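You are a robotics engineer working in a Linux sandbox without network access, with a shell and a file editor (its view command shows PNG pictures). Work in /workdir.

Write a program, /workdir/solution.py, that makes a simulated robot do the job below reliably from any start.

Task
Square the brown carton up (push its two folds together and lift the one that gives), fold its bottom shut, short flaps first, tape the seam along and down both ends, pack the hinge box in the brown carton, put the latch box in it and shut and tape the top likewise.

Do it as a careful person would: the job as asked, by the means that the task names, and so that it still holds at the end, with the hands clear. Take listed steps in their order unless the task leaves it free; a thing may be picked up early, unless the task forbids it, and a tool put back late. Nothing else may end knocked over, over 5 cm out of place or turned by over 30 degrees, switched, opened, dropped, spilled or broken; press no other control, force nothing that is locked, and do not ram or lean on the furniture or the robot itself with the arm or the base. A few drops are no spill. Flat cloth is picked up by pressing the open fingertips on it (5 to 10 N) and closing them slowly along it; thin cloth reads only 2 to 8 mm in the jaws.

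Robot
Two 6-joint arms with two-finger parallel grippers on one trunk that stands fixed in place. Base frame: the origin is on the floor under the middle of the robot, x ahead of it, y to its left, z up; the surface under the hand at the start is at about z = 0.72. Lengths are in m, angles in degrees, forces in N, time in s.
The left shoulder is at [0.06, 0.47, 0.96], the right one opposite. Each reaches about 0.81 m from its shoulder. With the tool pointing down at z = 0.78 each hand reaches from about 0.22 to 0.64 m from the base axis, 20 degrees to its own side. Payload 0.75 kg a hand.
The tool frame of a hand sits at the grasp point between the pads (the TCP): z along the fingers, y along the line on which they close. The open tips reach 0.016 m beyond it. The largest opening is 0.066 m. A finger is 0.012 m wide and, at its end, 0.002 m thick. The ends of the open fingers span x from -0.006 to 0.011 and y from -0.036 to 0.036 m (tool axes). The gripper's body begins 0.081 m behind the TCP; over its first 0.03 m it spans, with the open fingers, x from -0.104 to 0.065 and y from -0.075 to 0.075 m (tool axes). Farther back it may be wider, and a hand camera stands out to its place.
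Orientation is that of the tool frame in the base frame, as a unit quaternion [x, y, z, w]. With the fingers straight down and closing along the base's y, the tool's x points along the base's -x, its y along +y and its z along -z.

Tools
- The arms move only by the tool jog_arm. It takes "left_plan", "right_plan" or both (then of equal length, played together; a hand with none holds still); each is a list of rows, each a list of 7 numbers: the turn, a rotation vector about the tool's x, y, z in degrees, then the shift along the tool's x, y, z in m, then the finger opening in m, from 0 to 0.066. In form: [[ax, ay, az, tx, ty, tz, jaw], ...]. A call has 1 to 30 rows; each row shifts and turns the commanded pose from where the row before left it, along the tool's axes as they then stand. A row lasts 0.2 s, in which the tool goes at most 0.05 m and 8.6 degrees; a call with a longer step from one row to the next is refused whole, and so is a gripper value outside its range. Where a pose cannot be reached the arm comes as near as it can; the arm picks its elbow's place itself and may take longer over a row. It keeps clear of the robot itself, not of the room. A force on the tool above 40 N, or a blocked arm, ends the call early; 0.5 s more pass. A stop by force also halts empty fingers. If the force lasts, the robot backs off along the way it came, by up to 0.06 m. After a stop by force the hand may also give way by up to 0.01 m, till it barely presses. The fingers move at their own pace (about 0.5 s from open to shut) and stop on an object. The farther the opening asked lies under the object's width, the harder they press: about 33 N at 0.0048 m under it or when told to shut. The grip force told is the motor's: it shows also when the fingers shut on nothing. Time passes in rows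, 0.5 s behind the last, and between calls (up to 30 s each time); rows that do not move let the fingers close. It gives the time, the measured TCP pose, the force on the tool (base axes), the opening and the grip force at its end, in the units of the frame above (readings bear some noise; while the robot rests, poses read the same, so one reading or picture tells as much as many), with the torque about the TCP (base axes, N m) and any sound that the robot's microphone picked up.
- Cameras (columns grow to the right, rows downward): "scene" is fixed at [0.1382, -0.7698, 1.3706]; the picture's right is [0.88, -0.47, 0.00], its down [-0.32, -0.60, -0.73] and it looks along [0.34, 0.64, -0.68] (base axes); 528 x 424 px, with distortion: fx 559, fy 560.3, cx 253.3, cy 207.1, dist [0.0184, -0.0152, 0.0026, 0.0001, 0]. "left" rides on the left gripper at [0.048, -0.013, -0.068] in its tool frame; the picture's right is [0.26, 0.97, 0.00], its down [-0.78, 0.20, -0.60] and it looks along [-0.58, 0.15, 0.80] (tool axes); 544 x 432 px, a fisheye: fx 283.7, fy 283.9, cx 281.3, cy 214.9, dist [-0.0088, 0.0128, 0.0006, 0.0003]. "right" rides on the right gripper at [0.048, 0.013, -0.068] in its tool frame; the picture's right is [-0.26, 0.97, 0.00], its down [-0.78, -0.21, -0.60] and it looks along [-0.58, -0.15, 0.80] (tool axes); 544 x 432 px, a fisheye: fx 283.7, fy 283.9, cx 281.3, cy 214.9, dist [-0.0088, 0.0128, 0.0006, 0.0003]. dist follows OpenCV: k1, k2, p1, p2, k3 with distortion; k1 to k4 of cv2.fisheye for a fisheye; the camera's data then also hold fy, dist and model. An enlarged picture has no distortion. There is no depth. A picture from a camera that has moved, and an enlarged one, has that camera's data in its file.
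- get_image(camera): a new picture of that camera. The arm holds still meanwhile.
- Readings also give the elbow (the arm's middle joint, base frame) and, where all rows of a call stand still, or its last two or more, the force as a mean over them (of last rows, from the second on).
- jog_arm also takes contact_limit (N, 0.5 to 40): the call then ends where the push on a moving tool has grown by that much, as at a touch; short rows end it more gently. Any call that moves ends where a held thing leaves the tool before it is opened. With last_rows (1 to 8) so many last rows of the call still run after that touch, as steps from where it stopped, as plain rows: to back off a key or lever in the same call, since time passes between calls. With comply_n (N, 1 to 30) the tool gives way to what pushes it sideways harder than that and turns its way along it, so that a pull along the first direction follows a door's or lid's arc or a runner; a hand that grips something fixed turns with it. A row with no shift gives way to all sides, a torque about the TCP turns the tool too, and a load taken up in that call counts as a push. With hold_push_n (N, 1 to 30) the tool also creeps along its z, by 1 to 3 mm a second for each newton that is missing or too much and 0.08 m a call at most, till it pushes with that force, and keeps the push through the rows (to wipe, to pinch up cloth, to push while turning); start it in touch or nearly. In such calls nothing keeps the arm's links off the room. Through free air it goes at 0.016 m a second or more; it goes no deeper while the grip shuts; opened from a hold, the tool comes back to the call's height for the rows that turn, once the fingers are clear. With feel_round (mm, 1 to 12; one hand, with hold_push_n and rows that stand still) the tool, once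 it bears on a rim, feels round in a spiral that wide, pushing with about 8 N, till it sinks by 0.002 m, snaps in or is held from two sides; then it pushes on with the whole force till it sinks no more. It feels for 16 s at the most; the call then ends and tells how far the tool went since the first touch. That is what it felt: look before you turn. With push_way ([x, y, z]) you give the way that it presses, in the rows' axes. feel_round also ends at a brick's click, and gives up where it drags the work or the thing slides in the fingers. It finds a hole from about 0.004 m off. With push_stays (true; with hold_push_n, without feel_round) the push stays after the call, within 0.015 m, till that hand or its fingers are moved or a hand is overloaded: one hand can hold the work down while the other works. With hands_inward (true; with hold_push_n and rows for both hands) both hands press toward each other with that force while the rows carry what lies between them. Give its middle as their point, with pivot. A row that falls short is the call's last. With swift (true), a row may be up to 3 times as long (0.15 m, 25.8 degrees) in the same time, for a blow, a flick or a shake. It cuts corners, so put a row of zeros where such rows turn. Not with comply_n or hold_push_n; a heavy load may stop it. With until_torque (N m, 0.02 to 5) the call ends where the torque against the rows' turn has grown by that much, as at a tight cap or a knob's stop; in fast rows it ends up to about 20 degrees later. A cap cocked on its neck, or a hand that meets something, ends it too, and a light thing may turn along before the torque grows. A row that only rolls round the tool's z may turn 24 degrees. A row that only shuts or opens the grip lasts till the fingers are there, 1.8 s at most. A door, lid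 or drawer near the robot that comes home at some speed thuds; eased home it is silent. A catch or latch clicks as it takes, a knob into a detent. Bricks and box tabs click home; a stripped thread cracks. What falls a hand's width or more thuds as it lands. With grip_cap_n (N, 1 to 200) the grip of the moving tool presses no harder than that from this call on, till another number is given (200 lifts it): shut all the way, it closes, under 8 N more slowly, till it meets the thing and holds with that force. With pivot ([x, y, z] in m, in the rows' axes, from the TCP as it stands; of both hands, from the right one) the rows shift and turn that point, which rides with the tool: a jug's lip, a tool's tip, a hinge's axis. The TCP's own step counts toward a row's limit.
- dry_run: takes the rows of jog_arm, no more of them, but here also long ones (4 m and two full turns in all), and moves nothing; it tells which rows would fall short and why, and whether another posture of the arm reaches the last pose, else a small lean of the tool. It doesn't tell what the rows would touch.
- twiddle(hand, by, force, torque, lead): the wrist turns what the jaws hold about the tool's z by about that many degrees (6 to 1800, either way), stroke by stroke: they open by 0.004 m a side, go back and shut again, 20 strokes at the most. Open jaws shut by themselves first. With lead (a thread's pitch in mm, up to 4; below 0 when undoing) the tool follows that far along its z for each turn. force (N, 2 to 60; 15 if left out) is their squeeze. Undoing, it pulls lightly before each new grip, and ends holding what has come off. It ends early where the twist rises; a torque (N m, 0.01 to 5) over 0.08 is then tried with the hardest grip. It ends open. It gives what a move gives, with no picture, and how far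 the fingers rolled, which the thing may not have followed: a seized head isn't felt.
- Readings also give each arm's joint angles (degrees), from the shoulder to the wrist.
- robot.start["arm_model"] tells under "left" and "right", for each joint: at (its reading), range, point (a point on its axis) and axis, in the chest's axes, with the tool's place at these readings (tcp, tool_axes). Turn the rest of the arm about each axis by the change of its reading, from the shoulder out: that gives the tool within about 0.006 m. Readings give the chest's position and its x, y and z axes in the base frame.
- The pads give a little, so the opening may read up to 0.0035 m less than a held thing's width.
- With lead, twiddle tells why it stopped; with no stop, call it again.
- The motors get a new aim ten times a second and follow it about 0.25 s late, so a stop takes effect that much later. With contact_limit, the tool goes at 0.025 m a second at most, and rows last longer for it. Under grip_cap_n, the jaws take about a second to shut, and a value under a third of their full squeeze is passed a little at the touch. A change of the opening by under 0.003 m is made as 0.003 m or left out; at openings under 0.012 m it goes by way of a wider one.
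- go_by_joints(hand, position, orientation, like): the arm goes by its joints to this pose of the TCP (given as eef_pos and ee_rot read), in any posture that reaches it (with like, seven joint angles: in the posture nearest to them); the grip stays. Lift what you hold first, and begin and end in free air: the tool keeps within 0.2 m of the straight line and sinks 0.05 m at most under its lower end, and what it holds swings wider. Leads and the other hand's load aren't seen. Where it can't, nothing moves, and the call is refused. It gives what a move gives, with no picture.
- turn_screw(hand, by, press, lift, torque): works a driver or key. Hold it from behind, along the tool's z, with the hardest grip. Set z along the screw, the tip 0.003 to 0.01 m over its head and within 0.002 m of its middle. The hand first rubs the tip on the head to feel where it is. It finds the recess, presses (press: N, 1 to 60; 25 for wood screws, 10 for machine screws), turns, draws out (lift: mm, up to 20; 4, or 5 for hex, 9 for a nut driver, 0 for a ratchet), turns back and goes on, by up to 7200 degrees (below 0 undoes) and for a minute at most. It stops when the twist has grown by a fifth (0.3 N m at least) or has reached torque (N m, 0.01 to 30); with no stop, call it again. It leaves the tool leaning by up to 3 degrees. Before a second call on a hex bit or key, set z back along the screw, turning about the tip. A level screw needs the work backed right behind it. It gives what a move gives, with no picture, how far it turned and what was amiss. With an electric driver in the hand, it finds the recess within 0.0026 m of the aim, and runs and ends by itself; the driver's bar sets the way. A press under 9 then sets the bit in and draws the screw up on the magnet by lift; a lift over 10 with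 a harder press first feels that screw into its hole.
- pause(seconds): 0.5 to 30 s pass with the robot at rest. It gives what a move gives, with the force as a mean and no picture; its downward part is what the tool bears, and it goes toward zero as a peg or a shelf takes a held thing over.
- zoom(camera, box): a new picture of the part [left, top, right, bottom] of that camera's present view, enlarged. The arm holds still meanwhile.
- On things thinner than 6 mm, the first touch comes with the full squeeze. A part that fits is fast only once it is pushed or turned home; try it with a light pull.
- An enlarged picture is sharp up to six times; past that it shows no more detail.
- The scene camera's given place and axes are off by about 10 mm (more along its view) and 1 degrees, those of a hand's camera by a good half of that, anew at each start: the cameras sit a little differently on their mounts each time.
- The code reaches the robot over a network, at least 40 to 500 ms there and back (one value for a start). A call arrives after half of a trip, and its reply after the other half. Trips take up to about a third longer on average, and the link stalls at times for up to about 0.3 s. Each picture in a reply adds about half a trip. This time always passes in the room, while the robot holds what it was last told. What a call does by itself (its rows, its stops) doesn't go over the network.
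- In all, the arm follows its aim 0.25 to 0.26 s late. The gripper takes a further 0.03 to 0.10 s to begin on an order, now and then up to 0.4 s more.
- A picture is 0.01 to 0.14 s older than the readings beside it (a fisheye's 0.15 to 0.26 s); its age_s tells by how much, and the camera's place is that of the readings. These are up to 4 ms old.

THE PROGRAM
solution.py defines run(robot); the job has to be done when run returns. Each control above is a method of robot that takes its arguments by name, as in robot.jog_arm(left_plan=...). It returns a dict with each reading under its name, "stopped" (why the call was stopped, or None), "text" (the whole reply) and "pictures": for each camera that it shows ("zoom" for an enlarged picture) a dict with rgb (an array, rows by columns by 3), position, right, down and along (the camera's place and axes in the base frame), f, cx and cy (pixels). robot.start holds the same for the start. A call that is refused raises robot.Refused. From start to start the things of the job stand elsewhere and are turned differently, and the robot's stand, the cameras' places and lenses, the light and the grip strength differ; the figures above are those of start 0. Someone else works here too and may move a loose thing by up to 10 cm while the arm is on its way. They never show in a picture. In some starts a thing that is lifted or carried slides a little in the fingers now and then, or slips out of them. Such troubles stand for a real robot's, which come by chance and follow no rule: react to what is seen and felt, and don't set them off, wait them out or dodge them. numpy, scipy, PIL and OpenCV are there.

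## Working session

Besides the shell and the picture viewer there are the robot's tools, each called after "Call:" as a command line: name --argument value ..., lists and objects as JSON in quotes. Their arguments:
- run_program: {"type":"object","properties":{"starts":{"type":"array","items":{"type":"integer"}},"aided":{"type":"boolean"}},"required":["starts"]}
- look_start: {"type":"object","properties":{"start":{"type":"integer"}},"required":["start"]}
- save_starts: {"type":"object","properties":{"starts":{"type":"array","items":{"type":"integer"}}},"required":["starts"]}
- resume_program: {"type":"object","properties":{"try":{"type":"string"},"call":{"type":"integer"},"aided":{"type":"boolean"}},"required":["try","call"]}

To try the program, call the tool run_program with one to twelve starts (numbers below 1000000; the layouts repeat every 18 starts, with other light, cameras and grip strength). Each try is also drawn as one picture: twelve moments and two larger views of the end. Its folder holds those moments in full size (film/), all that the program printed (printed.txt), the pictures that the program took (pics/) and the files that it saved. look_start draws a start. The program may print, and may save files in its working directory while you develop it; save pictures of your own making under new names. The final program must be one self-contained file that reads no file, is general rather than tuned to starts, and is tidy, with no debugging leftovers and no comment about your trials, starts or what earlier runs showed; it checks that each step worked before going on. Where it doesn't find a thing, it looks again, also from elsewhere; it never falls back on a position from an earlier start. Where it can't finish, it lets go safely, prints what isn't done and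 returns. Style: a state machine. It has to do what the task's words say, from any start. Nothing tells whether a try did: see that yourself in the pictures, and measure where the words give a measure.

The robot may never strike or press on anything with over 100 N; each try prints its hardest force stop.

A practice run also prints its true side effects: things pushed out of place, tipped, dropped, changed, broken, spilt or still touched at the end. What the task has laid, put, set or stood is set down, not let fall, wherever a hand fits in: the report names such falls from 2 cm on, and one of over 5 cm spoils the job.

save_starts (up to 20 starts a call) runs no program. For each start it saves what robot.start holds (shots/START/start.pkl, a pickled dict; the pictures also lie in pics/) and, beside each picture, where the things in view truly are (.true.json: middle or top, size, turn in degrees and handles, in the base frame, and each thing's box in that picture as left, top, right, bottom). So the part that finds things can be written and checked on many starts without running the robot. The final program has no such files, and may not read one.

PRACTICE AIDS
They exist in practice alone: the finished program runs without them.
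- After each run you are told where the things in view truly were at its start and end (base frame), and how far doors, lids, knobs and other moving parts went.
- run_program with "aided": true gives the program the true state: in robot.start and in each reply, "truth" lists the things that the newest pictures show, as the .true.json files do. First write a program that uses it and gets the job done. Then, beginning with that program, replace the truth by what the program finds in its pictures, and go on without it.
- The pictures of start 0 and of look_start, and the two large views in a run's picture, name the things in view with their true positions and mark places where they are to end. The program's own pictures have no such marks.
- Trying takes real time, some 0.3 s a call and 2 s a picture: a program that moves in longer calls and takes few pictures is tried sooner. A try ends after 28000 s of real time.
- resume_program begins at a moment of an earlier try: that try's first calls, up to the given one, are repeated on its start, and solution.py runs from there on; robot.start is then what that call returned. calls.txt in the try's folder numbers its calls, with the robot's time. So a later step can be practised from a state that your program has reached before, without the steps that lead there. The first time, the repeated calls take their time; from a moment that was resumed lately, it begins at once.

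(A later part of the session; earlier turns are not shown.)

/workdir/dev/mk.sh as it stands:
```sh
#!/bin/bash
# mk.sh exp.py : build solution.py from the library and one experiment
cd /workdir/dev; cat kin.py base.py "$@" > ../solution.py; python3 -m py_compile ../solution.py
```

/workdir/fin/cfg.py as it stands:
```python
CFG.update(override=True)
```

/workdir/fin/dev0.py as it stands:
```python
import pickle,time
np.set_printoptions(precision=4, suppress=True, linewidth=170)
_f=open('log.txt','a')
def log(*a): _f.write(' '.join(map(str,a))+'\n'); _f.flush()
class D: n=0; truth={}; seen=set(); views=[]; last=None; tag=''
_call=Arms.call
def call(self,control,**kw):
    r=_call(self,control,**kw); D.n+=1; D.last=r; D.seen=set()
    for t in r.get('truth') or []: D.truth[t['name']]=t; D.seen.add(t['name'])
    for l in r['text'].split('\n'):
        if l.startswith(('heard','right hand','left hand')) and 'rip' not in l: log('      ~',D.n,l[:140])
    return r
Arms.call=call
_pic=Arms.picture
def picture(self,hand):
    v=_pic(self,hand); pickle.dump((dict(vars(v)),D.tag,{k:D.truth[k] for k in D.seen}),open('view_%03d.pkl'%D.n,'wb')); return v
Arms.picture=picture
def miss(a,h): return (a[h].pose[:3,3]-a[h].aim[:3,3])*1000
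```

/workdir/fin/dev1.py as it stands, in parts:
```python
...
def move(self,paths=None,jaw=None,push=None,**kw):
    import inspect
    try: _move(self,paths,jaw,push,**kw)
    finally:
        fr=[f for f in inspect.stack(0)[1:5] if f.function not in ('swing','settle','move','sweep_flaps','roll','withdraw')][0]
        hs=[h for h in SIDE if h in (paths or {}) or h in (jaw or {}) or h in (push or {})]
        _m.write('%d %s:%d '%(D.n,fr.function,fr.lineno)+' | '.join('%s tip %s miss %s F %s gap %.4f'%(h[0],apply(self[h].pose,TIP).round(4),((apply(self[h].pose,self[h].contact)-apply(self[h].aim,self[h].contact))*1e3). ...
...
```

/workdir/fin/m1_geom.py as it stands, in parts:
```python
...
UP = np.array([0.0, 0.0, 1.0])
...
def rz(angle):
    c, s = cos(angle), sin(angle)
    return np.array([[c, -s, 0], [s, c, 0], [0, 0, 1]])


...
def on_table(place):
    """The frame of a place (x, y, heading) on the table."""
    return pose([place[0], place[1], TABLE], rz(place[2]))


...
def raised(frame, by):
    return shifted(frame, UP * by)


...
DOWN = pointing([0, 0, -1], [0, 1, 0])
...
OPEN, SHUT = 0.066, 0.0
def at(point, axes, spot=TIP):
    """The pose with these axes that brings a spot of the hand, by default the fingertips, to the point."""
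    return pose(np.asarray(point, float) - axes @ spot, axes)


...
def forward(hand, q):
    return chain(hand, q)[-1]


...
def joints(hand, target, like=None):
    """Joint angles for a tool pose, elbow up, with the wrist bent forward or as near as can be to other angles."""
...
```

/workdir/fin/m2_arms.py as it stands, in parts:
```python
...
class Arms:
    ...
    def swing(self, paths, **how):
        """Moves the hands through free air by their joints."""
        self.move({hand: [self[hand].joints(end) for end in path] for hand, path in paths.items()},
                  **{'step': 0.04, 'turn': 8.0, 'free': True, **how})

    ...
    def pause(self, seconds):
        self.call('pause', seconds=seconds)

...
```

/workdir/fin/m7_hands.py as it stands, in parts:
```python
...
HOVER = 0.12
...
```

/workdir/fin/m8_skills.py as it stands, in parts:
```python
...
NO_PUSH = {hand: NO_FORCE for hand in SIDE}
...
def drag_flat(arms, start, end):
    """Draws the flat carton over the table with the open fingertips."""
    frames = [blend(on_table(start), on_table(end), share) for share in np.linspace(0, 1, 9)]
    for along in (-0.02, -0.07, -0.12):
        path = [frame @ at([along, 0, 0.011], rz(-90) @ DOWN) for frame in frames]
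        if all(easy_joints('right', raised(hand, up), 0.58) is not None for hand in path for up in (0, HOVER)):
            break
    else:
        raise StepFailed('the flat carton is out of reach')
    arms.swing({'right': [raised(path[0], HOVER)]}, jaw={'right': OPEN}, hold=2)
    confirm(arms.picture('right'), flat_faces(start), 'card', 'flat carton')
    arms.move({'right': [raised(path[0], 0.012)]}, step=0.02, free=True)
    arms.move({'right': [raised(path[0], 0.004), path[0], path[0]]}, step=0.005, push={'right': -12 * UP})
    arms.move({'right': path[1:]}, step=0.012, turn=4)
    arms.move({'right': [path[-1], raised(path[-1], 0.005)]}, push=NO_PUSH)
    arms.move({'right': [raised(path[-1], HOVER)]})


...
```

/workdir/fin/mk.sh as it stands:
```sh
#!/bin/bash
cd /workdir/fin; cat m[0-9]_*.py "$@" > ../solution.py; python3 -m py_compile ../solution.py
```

```bash
cd /workdir/runs/060_start0; cat log.txt | cut -c1-200; tail -32 moves.txt | cut -c1-200
```

```text
[0] CALIBRATE/bottom t=
24   flat [ 0.3225 -0.2069 90.6307] [2.5 3.1 0.6]
[24] PARK_BOXES/bottom t=55.9
26   locate hinge box [ 0.392  0.205 10.61 ] true [   0.392    0.205 -169.369] z 0.734 tilt 0 err 0.4 -0.2 -0.0
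26   locate latch box [ 0.443  0.104 -4.095] true [  0.443   0.104 175.631] z 0.737 tilt 0 err -0.3 -0.1 0.3
28   locate hinge box [ 0.392  0.205 10.929] true [   0.392    0.205 -169.369] z 0.734 tilt 0 err 0.0 -0.4 0.3
[38] PARK_BOXES/bottom t=81.7
40   locate hinge box [0.302 0.331 0.071] true [   0.301    0.332 -179.369] z 0.734 tilt 0 err 1.0 -1.4 -0.6
40   locate latch box [ 0.444  0.104 -3.589] true [  0.443   0.104 175.631] z 0.737 tilt 0 err 0.4 -0.0 0.8
42   locate latch box [ 0.443  0.104 -4.468] true [  0.443   0.104 175.631] z 0.737 tilt 0 err 0.1 -0.3 -0.1
[52] PARK_BOXES/bottom t=104.7
54   locate hinge box [0.302 0.332 0.292] true [   0.301    0.332 -179.369] z 0.734 tilt 0 err 1.6 0.2 -0.3
54   locate latch box [0.538 0.302 3.376] true [   0.54     0.303 -179.369] z 0.737 tilt 0 err -1.9 -0.1 2.7
[55] FETCH_FLAT/bottom t=110.3
59   confirm flat carton [67 70]
Traceback (most recent call last):
  File "solution.py", line 1622, in run
    try: _run(robot)
         ~~~~^^^^^^^
  File "solution.py", line 1506, in run
    job.step()
    ~~~~~~~~^^
  File "solution.py", line 1593, in step
    _step(self)
    ~~~~~^^^^^^
  File "solution.py", line 1500, in step
    self.state = getattr(self, self.state.name.lower())()
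                 ~~~~~~~~~~~~~~~~~~~~~~~~~~~~~~~~~~~~~~^^
  File "solution.py", line 1378, in fetch_flat
    drag_flat(self.arms, start, self.flat)
    ~~~~~~~~~^^^^^^^^^^^^^^^^^^^^^^^^^^^^^
  File "solution.py", line 979, in drag_flat
    arms.move({'right': path[1:]}, step=0.012, turn=4)
    ~~~~~~~~~^^^^^^^^^^^^^^^^^^^^^^^^^^^^^^^^^^^^^^^^^
  File "solution.py", line 1581, in move
    try: _move(self,paths,jaw,push,**kw)
         ~~~~~^^^^^^^^^^^^^^^^^^^^^^^^^^
  File "solution.py", line 328, in move
    raise StepFailed(f'the arm was stopped: {reply["stopped"]}')
<run_path>.StepFailed: the arm was stopped: stopped in row 3 (right hand): the force on the tool passed its limit at 43 N (the readings are from after the stop); the commanded pose is now the measured

24 rest:1286 r tip [ 0.3598 -0.4     0.9824] miss [0.2 0.3 0.2] F [10.  1.  2.] gap 0.0660
25 view:1289 l tip [0.3968 0.1759 1.0086] miss [ 2.8  0.1 -0.5] F [-12.   9.  -5.] gap 0.0660
27 take_box:1125 l tip [0.3919 0.2053 0.8522] miss [-0.5  0.5  1.2] F [ 2. -1.  4.] gap 0.0660
29 take_box:1130 l tip [0.3924 0.2046 0.8422] miss [0.4 0.1 1.2] F [ 1. -1.  6.] gap 0.0660
30 take_box:1131 l tip [0.3936 0.2036 0.7725] miss [ 1.7 -0.9  1.5] F [ 3. -2.  4.] gap 0.0660
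31 take_box:1132 l tip [0.3915 0.2039 0.7691] miss [-0.5 -0.6 -1.9] F [ 2. -1.  4.] gap 0.0660
32 take_box:1133 l tip [0.3896 0.205  0.7296] miss [-2.3  0.4 -1.4] F [-2.  0.  5.] gap 0.0660
33 shut_on:1113 l tip [0.39   0.2048 0.7294] miss [-2.   0.2 -1.6] F [0. 0. 8.] gap 0.0476
34 park_box:1140 l tip [0.3881 0.2067 0.7681] miss [-3.9  2.2 -6.9] F [ -0.   0. -12.] gap 0.0476
35 park_box:1141 l tip [0.2989 0.3292 0.7723] miss [-1.1 -0.8 -2.7] F [  8.  -5. -10.] gap 0.0476
36 park_box:1143 l tip [0.2991 0.3312 0.7304] miss [-0.9  1.2 -0.6] F [-2.  1.  2.] gap 0.0476
37 park_box:1144 l tip [0.2992 0.331  0.7302] miss [-0.8  1.  -0.8] F [-4.  4.  4.] gap 0.0657
38 park_box:1145 l tip [0.299  0.3305 0.8518] miss [-1.   0.5  0.8] F [ 2.  0. -8.] gap 0.0657
39 view:1289 l tip [0.4118 0.118  1.008 ] miss [-1.5  3.3 -0.4] F [-13.  11.  -5.] gap 0.0657
41 take_box:1125 l tip [0.4441 0.1033 0.856 ] miss [ 0.6 -1.2 -1. ] F [-2.  3.  3.] gap 0.0657
43 take_box:1130 l tip [0.4432 0.1038 0.8484] miss [ 0.1 -0.3  1.4] F [ 2. -1.  5.] gap 0.0657
44 take_box:1131 l tip [0.443  0.1026 0.7769] miss [-0.2 -1.6 -0.1] F [ 2. -2.  4.] gap 0.0657
45 take_box:1132 l tip [0.4428 0.1037 0.7758] miss [-0.4 -0.4 -1.2] F [ 6. -5.  1.] gap 0.0657
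46 take_box:1133 l tip [0.442  0.1043 0.7369] miss [-1.2  0.2 -0.1] F [-0.  1.  3.] gap 0.0657
47 shut_on:1113 l tip [0.4421 0.1042 0.7367] miss [-1.1  0.  -0.3] F [ 2. -2.  7.] gap 0.0445
48 park_box:1140 l tip [0.4412 0.1059 0.7767] miss [-2.   1.7 -4.3] F [-0.  1. -9.] gap 0.0445
49 park_box:1141 l tip [0.537  0.3012 0.7777] miss [-3.   1.2 -3.3] F [-15.   4.   0.] gap 0.0445
50 park_box:1143 l tip [0.5391 0.3012 0.7365] miss [-0.9  1.2 -0.5] F [ 0. -1.  3.] gap 0.0445
51 park_box:1144 l tip [0.5386 0.3013 0.7353] miss [-1.4  1.3 -1.7] F [-12.   4.   3.] gap 0.0660
52 park_box:1145 l tip [0.5397 0.3012 0.8568] miss [-0.3  1.2 -0.2] F [ 0.  0. -6.] gap 0.0660
53 view:1289 l tip [0.2755 0.334  1.0083] miss [-1.6  3.1 -1.5] F [10. -4.  1.] gap 0.0660
55 rest:1286 l tip [0.3544 0.3974 0.9757] miss [-5.2 -1.2 -3.4] F [-9.  2. -1.] gap 0.0660
56 view:1289 r tip [ 0.2672 -0.3426  0.9818] miss [ 0.  -1.3 -2. ] F [10.  1.  3.] gap 0.0660
58 drag_flat:975 r tip [ 0.3217 -0.2288  0.8504] miss [-0.1 -1.2 -0.6] F [-6. -6.  2.] gap 0.0660
60 drag_flat:977 r tip [ 0.3221 -0.2271  0.7447] miss [0.4 0.5 1.7] F [ 2. -0.  5.] gap 0.0660
61 drag_flat:978 r tip [ 0.3202 -0.2286  0.7329] miss [-1.5 -1.   1.9] F [-4. -4. 39.] gap 0.0646
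62 drag_flat:979 r tip [ 0.3245 -0.2235  0.7332] miss [0. 0. 0.] F [8. 9. 0.] gap 0.0660
```

```bash
cd /workdir/runs; grep -h -E "hold |side |squeezed|press |dragged|short 145|long 91" 0[3-5]*_start0/log.txt | cut -c1-220 | tail -24; sed -n 60,63p 060_start0/calls.txt | cut -c1-600
```

```text
[76] long 91 c[ 0.327 -0.118  0.841] head 126.0 up[-0.  0. -1.] wall 90  b 97 97 91 91  t 0 -0 3 -0 FL [ 1.  5. 27.] FR [-9. -7. 16.]  
[85] hold c[ 0.329 -0.116  0.841] head 126.1 up[-0.  0. -1.] wall 90  b 90 90 90 90  t 0 -0 1 1 FL [-2. -0. 20.] FR [ 2.  0. -6.]  
[104] hold c[ 0.331 -0.117  0.841] head 125.9 up[-0. -0. -1.] wall 90  b 90 90 90 90  t 0 -0 1 - FL [-4.  7. 29.] FR [-1. -0. -0.]  
[116] side c[ 0.327 -0.12   0.841] head 125.7 up[-0. -0. -1.] wall 90  b 90 90 90 90  t 0 -0 4 - FL [-0.  6. 32.] FR [-2. -2. -4.]  
[151] squeezed c[ 0.329 -0.112  0.841] head 125.3 up[-0. -0. -1.] wall 90  b 90 90 90 90  t 0? -0 1 0? FL [-7. 11.  2.] FR [14.  1. -4.] 
[161] squeezed c[0.308 0.031 0.842] head 88.6 up[-0. -0. -1.] wall 90  b 90 90 90 90  t 0 -0 0 1 FL [-8. 16.  4.] FR [ -7. -16.   5.] 
[152] squeezed c[ 0.33  -0.113  0.841] head 125.3 up[ 0. -0. -1.] wall 90  b 90 90 90 90  t 0 -0 1 - FL [-10.  21.  -0.] FR [13. -3. -4.] 
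[161] squeezed c[0.29  0.018 0.841] head 90.5 up[-0. -0. -1.] wall 90  b 90 90 90 90  t 0 -0 1 0 FL [-5. 17.  2.] FR [ -6. -18.   1.] 
[170] squeezed c[ 0.302 -0.147  0.841] head 122.8 up[-0. -0. -1.] wall 90  b 90 90 90 90  t 0 -0 1 0 FL [-7. 18.  2.] FR [16. -4. -4.] 
[179] squeezed c[0.262 0.018 0.841] head 90.8 up[-0. -0. -1.] wall 90  b 90 90 90 90  t 0 -0 1 0 FL [-7. 22.  1.] FR [ -5. -20.   1.] 
[188] squeezed c[ 0.302 -0.146  0.841] head 122.7 up[-0.  0. -1.] wall 90  b 90 90 90 90  t 0 -0 1 0 FL [-8. 18.  1.] FR [12. -6. -4.] 
[198] squeezed c[0.264 0.02  0.841] head 90.8 up[-0. -0. -1.] wall 90  b 90 90 90 90  t 0 -0 1 0 FL [-6. 18.  1.] FR [ -4. -15.  10.] 
[152] squeezed c[ 0.33  -0.112  0.842] head 125.7 up[ 0.  0. -1.] wall 90  b 90 90 90 90  t - -0 1 - FL [-9. 21.  1.] FR [11. -6.  1.] 
[161] squeezed c[0.352 0.019 0.842] head 89.9 up[-0.  0. -1.] wall 90  b 90 90 90 90  t 0 -0 1 - FL [-7. 19.  0.] FR [ -9. -18.   1.] 
[170] squeezed c[ 0.349 -0.13   0.842] head 131.5 up[ 0.01  0.   -1.  ] wall 90  b 90 90 90 90  t 0 -0 1 - FL [-12.  21.  -0.] FR [18. -4. -0.] 
[179] squeezed c[0.355 0.018 0.842] head 89.1 up[-0. -0. -1.] wall 90  b 90 90 90 90  t 0 -0 1 - FL [-6. 17.  4.] FR [ -8. -16.   8.] 
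[223] short 145 c[0.351 0.018 0.767] head 87.2 up[-0.  0.  1.] wall 90  b 90 90 90 90  t 144 144 -47 -47 FL [-8. -1. 17.] FR [-4.  4. 15.] 
[231] long 91 c[0.353 0.021 0.767] head 87.4 up[-0. -0.  1.] wall 90  b 90 90 90 90  t 102 102 91 91 FL [ 1.  7. 27.] FR [-10. -12.  26.] 
[239] squeezed c[0.354 0.021 0.768] head 86.9 up[-0.  0.  1.] wall 90  b 90 90 90 90  t 87 87 53 53 FL [-6. 15.  2.] FR [ -8. -18.   1.] 
[248] hold c[ 0.352 -0.134  0.767] head 132.0 up[-0. -0.  1.] wall 90  b 90? 90 90 90  t 90 90 90 90 FL [-5. 11. 30.] FR [ 4.  3. -3.] 
[265] side c[ 0.353 -0.136  0.767] head 131.8 up[-0.  0.  1.] wall 90  b 90? 90 90 90  t 90 90 90 90 FL [-15.  21.  25.] FR [4. 3. 1.] 
[45] squeezed c[ 0.413 -0.03   0.799] head 88.4 up[-0.  1.  0.] wall 90  b 0 -0 0 0  t 0 -0 0 0 FL [-9. 17.  3.] FR [ -8. -13.   6.] 
[45] squeezed c[ 0.411 -0.029  0.799] head 88.6 up[-0.  1.  0.] wall 90  b 0 -0 0 0  t 0 -0 - 0 FL [-6. 16.  3.] FR [ -8. -12.   6.] 
[60] short 145 c[0.348 0.025 0.841] head 78.3 up[-0.  0. -1.] wall 90  b 144 144 -18 -28  t 0 -0 1 1 FL [-8. -0. 13.] FR [-2.  4. 14.] 
60 117.3 s jog_arm
61 118.8 s jog_arm
62 120.0 s jog_arm
```

```bash
cd /workdir/fin; cat > x2.py <<'E'
def drag_flat(arms,start,end):
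    P=on_table(start)@at([-0.02,0,0.0128],rz(-90)@DOWN); F=lambda t: log(t,D.last['right_wrist_force'],D.last['right_ft_torque'],miss(arms,'right').round(1),((arms['right'].command[:3,3]-forward('right',arms['right'].reading)[:3,3])*1e3).round(1),(joints('right',arms['right'].command)-arms['right'].reading).round(2))
    arms.swing({'right': [raised(P, HOVER)]}, jaw={'right': OPEN})
    arms.move({'right': [raised(P, 0.012)]}, step=0.02, free=True); F('above')
    arms.move({'right': [raised(P, 0.004),P]}, step=0.005); F(0)
    for f in (3,6,9):
        arms.move(push={'right':-f*UP}); F(f); arms.pause(2); F('pause')
    for f in (6,3,0):
        arms.move(push={'right':-f*UP}); F(f)
    arms.move({'right': [raised(P, 0.05)]})
    for P in (on_table((0.42,-0.40,0))@at([0,0,0.0],DOWN),):
      arms.move({'right': [raised(P, 0.08),raised(P, 0.012)]}, step=0.02, free=True); F('above')
      arms.move({'right': [raised(P, 0.004),P]}, step=0.005); F(0)
      for f in (3,6,9): arms.move(push={'right':-f*UP}); F(f)
      arms.move({'right': [raised(P, 0.05)]},push=NO_PUSH)
    raise RuntimeError('end')
E
echo "CFG.update(override=True,resume=('060_start0',55))" > cfg.py; ./mk.sh dev0.py x2.py dev1.py
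```

```text
(no output)
```

Call:
resume_program --try "060_start0" --call 55 --aided true

```text
start 0: the program ran to its end; ended at 140 s after 19 calls; force stops 1, the hardest at 40 N; side effects: pk carton back top is still touched; picture: runs/061_start0/film.png
truly, at the start (base frame, m): brown carton middle [0.32, -0.135, 0.722], turned -90.0 degrees; hinge box middle [0.394, 0.201, 0.734], turned -170.0 degrees; brown carton inside top [0.28, -0.135, 0.798], turned -90.0 degrees; latch box middle [0.444, 0.1, 0.737], turned 175.0 degrees; brown carton left wall middle [0.32, -0.1, 0.728], turned to 2.0 degrees (shut 90.0, open 0.0); brown carton left top flap middle [0.4, -0.1, 0.728], turned to 0.0 degrees (shut 90.0, open 0.0); brown carton left bottom flap middle [0.24, -0.1, 0.728], turned to 0.0 degrees (shut 90.0, open 0.0); brown carton front top flap middle [0.404, -0.135, 0.722], turned to 0.0 degrees (shut 90.0, open 0.0); brown carton front bottom flap middle [0.236, -0.135, 0.722], turned to 0.0 degrees (shut 90.0, open 0.0); brown carton back wall middle [0.32, -0.285, 0.731], turned to 178.0 degrees (shut 90.0, open 0.0); brown carton back top flap middle [0.404, -0.285, 0.731], turned to 0.0 degrees (shut 90.0, open 0.0); brown carton back bottom flap middle [0.236, -0.285, 0.731], turned to 0.0 degrees (shut 90.0, open 0.0); brown carton right wall middle [0.32, -0.32, 0.724], turned to 2.0 degrees (shut 90.0, open 0.0); brown carton right top flap middle [0.4, -0.32, 0.724], turned to -0.0 degrees (shut 90.0, open 0.0); brown carton right bottom flap middle [0.24, -0.32, 0.724], turned to -0.0 degrees (shut 90.0, open 0.0); leaflet middle [0.699, -0.21, 0.853], turned -90.0 degrees
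truly, at the end (base frame, m): brown carton middle [0.321, -0.136, 0.726], turned -90.0 degrees; hinge box middle [0.304, 0.329, 0.734], turned 180.0 degrees; brown carton inside top [0.282, -0.138, 0.802], turned -90.0 degrees; latch box middle [0.543, 0.297, 0.737], turned 180.0 degrees; brown carton right top flap middle [0.401, -0.321, 0.722], turned to 0.0 degrees (shut 90.0, open 0.0); brown carton back top flap middle [0.405, -0.286, 0.729], turned to 0.4 degrees (shut 90.0, open 0.0); brown carton right wall middle [0.321, -0.321, 0.722], turned to 2.0 degrees (shut 90.0, open 0.0); red tape gun middle [0.354, -0.556, 0.749], turned 10.0 degrees; brown carton back wall middle [0.321, -0.286, 0.73], turned to 178.0 degrees (shut 90.0, open 0.0); brown carton right bottom flap middle [0.241, -0.321, 0.722], turned to -0.0 degrees (shut 90.0, open 0.0); brown carton back bottom flap middle [0.238, -0.286, 0.73], turned to 0.0 degrees (shut 90.0, open 0.0); brown carton front top flap middle [0.405, -0.136, 0.726], turned to 0.1 degrees (shut 90.0, open 0.0); brown carton left top flap middle [0.401, -0.101, 0.733], turned to 0.0 degrees (shut 90.0, open 0.0); brown carton left wall middle [0.321, -0.101, 0.733], turned to 2.0 degrees (shut 90.0, open 0.0); brown carton front bottom flap middle [0.238, -0.136, 0.726], turned to 0.1 degrees (shut 90.0, open 0.0); leaflet middle [0.699, -0.21, 0.853], turned -90.0 degrees
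truly, parts that move: brown carton left wall turns from 90 (shut) to 0 (open) degrees: 2 at the start, 2 to 2 on the way, 2 at the end; brown carton left top flap turns from 90 (shut) to 0 (open) degrees: 0 at the start, 0 to 0 on the way, 0 at the end; brown carton left bottom flap turns from 90 (shut) to 0 (open) degrees: 0 at the start, 0 to 0 on the way, 0 at the end; brown carton front top flap turns from 90 (shut) to 0 (open) degrees: 0 at the start, 0 to 0.1 on the way, 0.1 at the end; brown carton front bottom flap turns from 90 (shut) to 0 (open) degrees: 0 at the start, 0 to 0.1 on the way, 0.1 at the end; brown carton back wall turns from 90 (shut) to 0 (open) degrees: 178 at the start, 178 to 178 on the way, 178 at the end; brown carton back top flap turns from 90 (shut) to 0 (open) degrees: 0 at the start, 0 to 0.5 on the way, 0.4 at the end; brown carton back bottom flap turns from 90 (shut) to 0 (open) degrees: 0 at the start, 0 to 0 on the way, 0 at the end
lution.py", line 328, in move
    raise StepFailed(f'the arm was stopped: {reply["stopped"]}')
<run_path>.StepFailed: the arm was stopped: stopped in row 1 (right hand): the force on the tool passed its limit at 40 N (the readings are from after the stop); the commanded pose is now the measured one
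```

```bash
cd /workdir/runs; cat $(ls -d 0*|tail -1)/log.txt | cut -c1-200 | head -24
```

```text
[55] FETCH_FLAT/bottom t=
above [2.5, 1.1, 3.8] [-0.11, 0.25, -0.02] [0.7 1.  0.6] [-3.8 -2.4 -4.1] [ 0.05  0.37  0.61  0.21 -0.44 -0.13]
0 [0.8, 1.5, 7.7] [-0.13, 0.23, 0.11] [0.1 0.5 0.6] [-3.3 -2.2 -4.2] [ 0.03  0.52  0.35  0.19 -0.19 -0.17]
3 [1.6, 1.5, 16.5] [0.16, 0.29, 0.07] [0.1 0.7 0.3] [-5.2 -3.8 -6.8] [ 0.03  0.96  0.33  0.16  0.07 -0.26]
pause [0.1, 2.8, 14.7] [-0.16, 0.29, 0.08] [0.1 0.5 0.3] [-5.2 -3.7 -6.8] [ 0.09  1.    0.25  0.01  0.19 -0.08]
6 [-2.2, -0.7, 17.7] [-0.07, -0.18, 0.01] [0.2 0.6 0.3] [-7.1 -5.3 -9.8] [ 0.1   1.44  0.36  0.01  0.17 -0.07]
pause [-2.5, 1.2, 17.5] [-0.03, -0.14, 0.07] [0.2 0.6 0.3] [-7.1 -5.3 -9.8] [ 0.1   1.44  0.36  0.01  0.17 -0.07]
9 [-2.5, -1.4, 21.5] [-0.05, -0.01, -0.01] [0.2 0.6 0.3] [ -8.9  -6.9 -12.7] [ 0.1   1.89  0.45  0.01  0.17 -0.07]
pause [-2.6, -1.1, 21.7] [0.05, -0.08, -0.01] [0.2 0.6 0.2] [ -8.9  -6.9 -12.6] [ 0.1   1.87  0.45  0.01  0.19 -0.07]
6 [-2.3, -0.8, 18.2] [-0.03, -0.2, 0.05] [0.2 0.5 0.3] [-7.1 -5.3 -9.8] [ 0.14  1.41  0.42 -0.12  0.05  0.08]
3 [-0.9, 0.7, 16.4] [-0.12, 0.19, -0.01] [0.2 0.5 0.3] [-5.3 -3.7 -6.8] [ 0.14  0.96  0.34 -0.11  0.06  0.08]
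0 [-3.7, -2.1, 13.2] [0.04, -0.15, 0.04] [0.2 0.6 0.3] [-3.5 -2.2 -3.9] [ 0.1   0.55  0.18  0.02  0.18 -0.07]
above [1.4, 0.0, 3.9] [0.03, 0.27, -0.01] [-1.2  1.1  0.3] [-2.9 -2.2 -3.9] [-0.1   0.51  0.2  -0.5  -0.08  0.22]
0 [-16.2, -4.4, 28.0] [0.83, 0.53, 0.19] [-1.5  0.5  7.5] [ -0.4  -2.  -10.7] [-0.14  1.78 -0.29 -0.42 -1.12  0.43]
3 [-16.8, -2.7, 30.4] [0.91, 0.25, 0.38] [0.6 0.7 7.4] [ -4.9  -2.5 -13.6] [-0.23  2.16 -0.07 -0.07 -0.75  0.41]
Traceback (most recent call last):
  File "solution.py", line 1638, in run
    try: _run(robot)
         ~~~~^^^^^^^
  File "solution.py", line 1506, in run
    job.step()
    ~~~~~~~~^^
  File "solution.py", line 1609, in step
    _step(self)
```

```bash
cd /workdir/fin; sed -i 's/at(\[along, 0, 0.011\], rz(-90) @ DOWN)/at([along, 0, 0.0128], rz(-90) @ DOWN)/; s/push={.right.: -12 \* UP})/push={'"'right'"': -7 * UP})/' m8_skills.py; grep -n "0.0128\|\* UP" m8_skills.py; ./mk.sh dev0.py dev1.py
cat > L.sh <<'E'
#!/bin/bash
# logs of the last run
cd /workdir/runs; n=$(ls -d [0-9]*|tail -1|cut -d_ -f1); for d in ${n}_start${1:-*}; do echo "== $d"; grep -v -E '^\s+(File "solution.py", line [0-9]+, in (run|step|move)|~|try: _|job.step|_step|self.state =)' $d/log.txt | grep -v -E '^\s+[~^]+$' | cut -c1-${2:-170}; done
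E
chmod +x L.sh; sed -i "s/log('      ~',D.n/log('  h',D.n/" dev0.py;  ./mk.sh dev0.py dev1.py
```

```text
22:        path = [frame @ at([along, 0, 0.0128], rz(-90) @ DOWN) for frame in frames]
30:    arms.move({'right': [raised(path[0], 0.004), path[0], path[0]]}, step=0.005, push={'right': -7 * UP})
52:    arms.move(beside(0.21, -0.003), step=0.005, push=each(lambda side: -5 * UP), hold=2)
68:    arms.move({'right': [tip_at('right', aims['right'] + 0.006 * UP), *arc(crease[0] - aims['right'][0], 14)]}, step=0.002)
245:    arms['right'].weight = (GUN_WEIGHT * UP, apply(inverse(TAPING_GRIP), [0.02, 0, 0]))
276:    arms.move({'left': [mouth @ straddling(0.02, 0.007)]}, step=0.01, push={'left': -14 * UP})
286:    arms.move({'left': [mouth @ beside_seam(0.007)]}, step=0.008, push={'left': -12 * UP})
```

Call:
resume_program --try "060_start0" --call 55 --aided true

```text
start 0: the program ran to its end; ended at 344 s after 106 calls; force stops 0; side effects: none; picture: runs/062_start0/film.png
truly, at the start (base frame, m): brown carton middle [0.32, -0.135, 0.722], turned -90.0 degrees; hinge box middle [0.394, 0.201, 0.734], turned -170.0 degrees; brown carton inside top [0.28, -0.135, 0.798], turned -90.0 degrees; latch box middle [0.444, 0.1, 0.737], turned 175.0 degrees; brown carton left wall middle [0.32, -0.1, 0.728], turned to 2.0 degrees (shut 90.0, open 0.0); brown carton left top flap middle [0.4, -0.1, 0.728], turned to 0.0 degrees (shut 90.0, open 0.0); brown carton left bottom flap middle [0.24, -0.1, 0.728], turned to 0.0 degrees (shut 90.0, open 0.0); brown carton front top flap middle [0.404, -0.135, 0.722], turned to 0.0 degrees (shut 90.0, open 0.0); brown carton front bottom flap middle [0.236, -0.135, 0.722], turned to 0.0 degrees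 (shut 90.0, open 0.0); brown carton back wall middle [0.32, -0.285, 0.731], turned to 178.0 degrees (shut 90.0, open 0.0); brown carton back top flap middle [0.404, -0.285, 0.731], turned to 0.0 degrees (shut 90.0, open 0.0); brown carton back bottom flap middle [0.236, -0.285, 0.731], turned to 0.0 degrees (shut 90.0, open 0.0); brown carton right wall middle [0.32, -0.32, 0.724], turned to 2.0 degrees (shut 90.0, open 0.0); brown carton right top flap middle [0.4, -0.32, 0.724], turned to -0.0 degrees (shut 90.0, open 0.0); brown carton right bottom flap middle [0.24, -0.32, 0.724], turned to -0.0 degrees (shut 90.0, open 0.0); leaflet middle [0.699, -0.21, 0.853], turned -90.0 degrees
truly, at the end (base frame, m): brown carton middle [0.264, 0.032, 0.841], turned -93.0 degrees; hinge box middle [0.304, 0.329, 0.734], turned 180.0 degrees; brown carton inside top [0.34, 0.029, 0.881], turned -93.0 degrees; latch box middle [0.543, 0.297, 0.737], turned 180.0 degrees; brown carton right bottom flap middle [0.337, -0.046, 0.886], turned to 85.8 degrees (shut 90.0, open 0.0); brown carton left bottom flap middle [0.343, 0.102, 0.886], turned to 85.9 degrees (shut 90.0, open 0.0); brown carton right wall middle [0.335, -0.084, 0.841], turned to 89.6 degrees (shut 90.0, open 0.0); brown carton front bottom flap middle [0.25, 0.033, 0.923], turned to -20.8 degrees (shut 90.0, open 0.0); brown carton left wall middle [0.345, 0.14, 0.841], turned to 89.6 degrees (shut 90.0, open 0.0); brown carton back bottom flap middle [0.434, 0.023, 0.921], turned to -27.2 degrees (shut 90.0, open 0.0); brown carton back wall middle [0.417, 0.024, 0.841], turned to 90.4 degrees (shut 90.0, open 0.0); brown carton right top flap middle [0.335, -0.084, 0.762], turned to -0.0 degrees (shut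 90.0, open 0.0); brown carton left top flap middle [0.345, 0.14, 0.762], turned to 0.0 degrees (shut 90.0, open 0.0); brown carton back top flap middle [0.418, 0.024, 0.758], turned to -0.8 degrees (shut 90.0, open 0.0); brown carton front top flap middle [0.265, 0.032, 0.758], turned to 1.6 degrees (shut 90.0, open 0.0)
truly, parts that move: brown carton left wall turns from 90 (shut) to 0 (open) degrees: 2 at the start, 2 to 135 on the way, 89.6 at the end; brown carton left top flap turns from 90 (shut) to 0 (open) degrees: 0 at the start, 0 to 0 on the way, 0 at the end; brown carton left bottom flap turns from 90 (shut) to 0 (open) degrees: 0 at the start, 0 to 144.4 on the way, 85.9 at the end; brown carton front top flap turns from 90 (shut) to 0 (open) degrees: 0 at the start, 0 to 2.2 on the way, 1.6 at the end; brown carton front bottom flap turns from 90 (shut) to 0 (open) degrees: 0 at the start, -40.8 to 0.5 on the way, -20.8 at the end; brown carton back wall turns from 90 (shut) to 0 (open) degrees: 178 at the start, 45 to 178 on the way, 90.4 at the end; brown carton back top flap turns from 90 (shut) to 0 (open) degrees: 0 at the start, -1.4 to 0 on the way, -0.8 at the end; brown carton back bottom flap turns from 90 (shut) to 0 (open) degrees: 0 at the start, -51.3 to 0 on the way, -27.2 at the end
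d, inverse(self.stand) @ target)
                                           ~~~~~~^^^^^^^^^^^^^^^^^^^^^^^^^^^^^^^^^^^^^^^^^
  File "solution.py", line 165, in joints
    raise StepFailed(f'a pose lies out of reach of the {hand} hand')
<run_path>.StepFailed: a pose lies out of reach of the left hand
```

```bash
cd /workdir/fin; ./L.sh
```

```text
== 062_start0
[55] FETCH_FLAT/bottom t=
59   confirm flat carton [71 71]
[64] FETCH_FLAT/bottom t=127.2
[66] READY_GUN/bottom t=
68   locate tape gun [ 0.36  -0.553 10.987] true [ 0.36  -0.552 10.631] z 0.749 tilt 0 err -0.0 -0.8 0.4
70   confirm tape gun [64 64]
[77] READY_GUN/bottom t=150.3
79   locate tape gun [ 0.429 -0.552  8.435] true [ 0.43  -0.551  7.631] z 0.749 tilt 0 err -1.7 -1.4 0.8
[79] RECALIBRATE/bottom t=
110   flat [ 0.4148 -0.0317 88.4701] [0.4 3.2 0.5]
[110] SQUARE/bottom t=225.6
[127] SQUARE/bottom t=272.0
130   true x 0.4140 y 0.0345 h 87.8 z 0.079 sh 88.2 S 0 -0 L 0 0 0.0001 [0.01 1.   0.  ]
[130] STAND_UP/bottom t=
[139] STAND_UP/bottom t=294.2
142   true x 0.3419 y 0.0311 h 91.1 z 0.121 sh 83.9 S 0 -0 L 0 0 -0.0002 [ 0.  0. -1.]
[142] SPREAD/bottom t=
[148] SPREAD/bottom t=314.5
151   true x 0.3405 y 0.0301 h 87.8 z 0.121 sh 89.9 S 0 -0 L -21 -27 -0.0002 [ 0. -0. -1.]
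[151] FOLD_SHORTS/bottom t=
[158] FOLD_SHORTS/bottom t=339.5
161   true x 0.3401 y 0.0306 h 87.8 z 0.121 sh 89.6 S 86 86 L -21 -27 -0.0002 [ 0.  0. -1.]
[161] FOLD_LONGS/bottom t=
Traceback (most recent call last):
  File "solution.py", line 1460, in fold_longs
    fold_longs(self.arms, mouth, angles)
  File "solution.py", line 1100, in fold_longs
    arms.swing({hand: [raised(target, 0.09)] for hand, target in outside.items()}, jaw=BOTH_SHUT)
  File "solution.py", line 335, in swing
    self.move({hand: [self[hand].joints(end) for end in path] for hand, path in paths.items()},
  File "solution.py", line 230, in joints
    return target if target.ndim == 1 else joints(self.hand, inverse(self.stand) @ target)
  File "solution.py", line 165, in joints
    raise StepFailed(f'a pose lies out of reach of the {hand} hand')
<run_path>.StepFailed: a pose lies out of reach of the left hand
```

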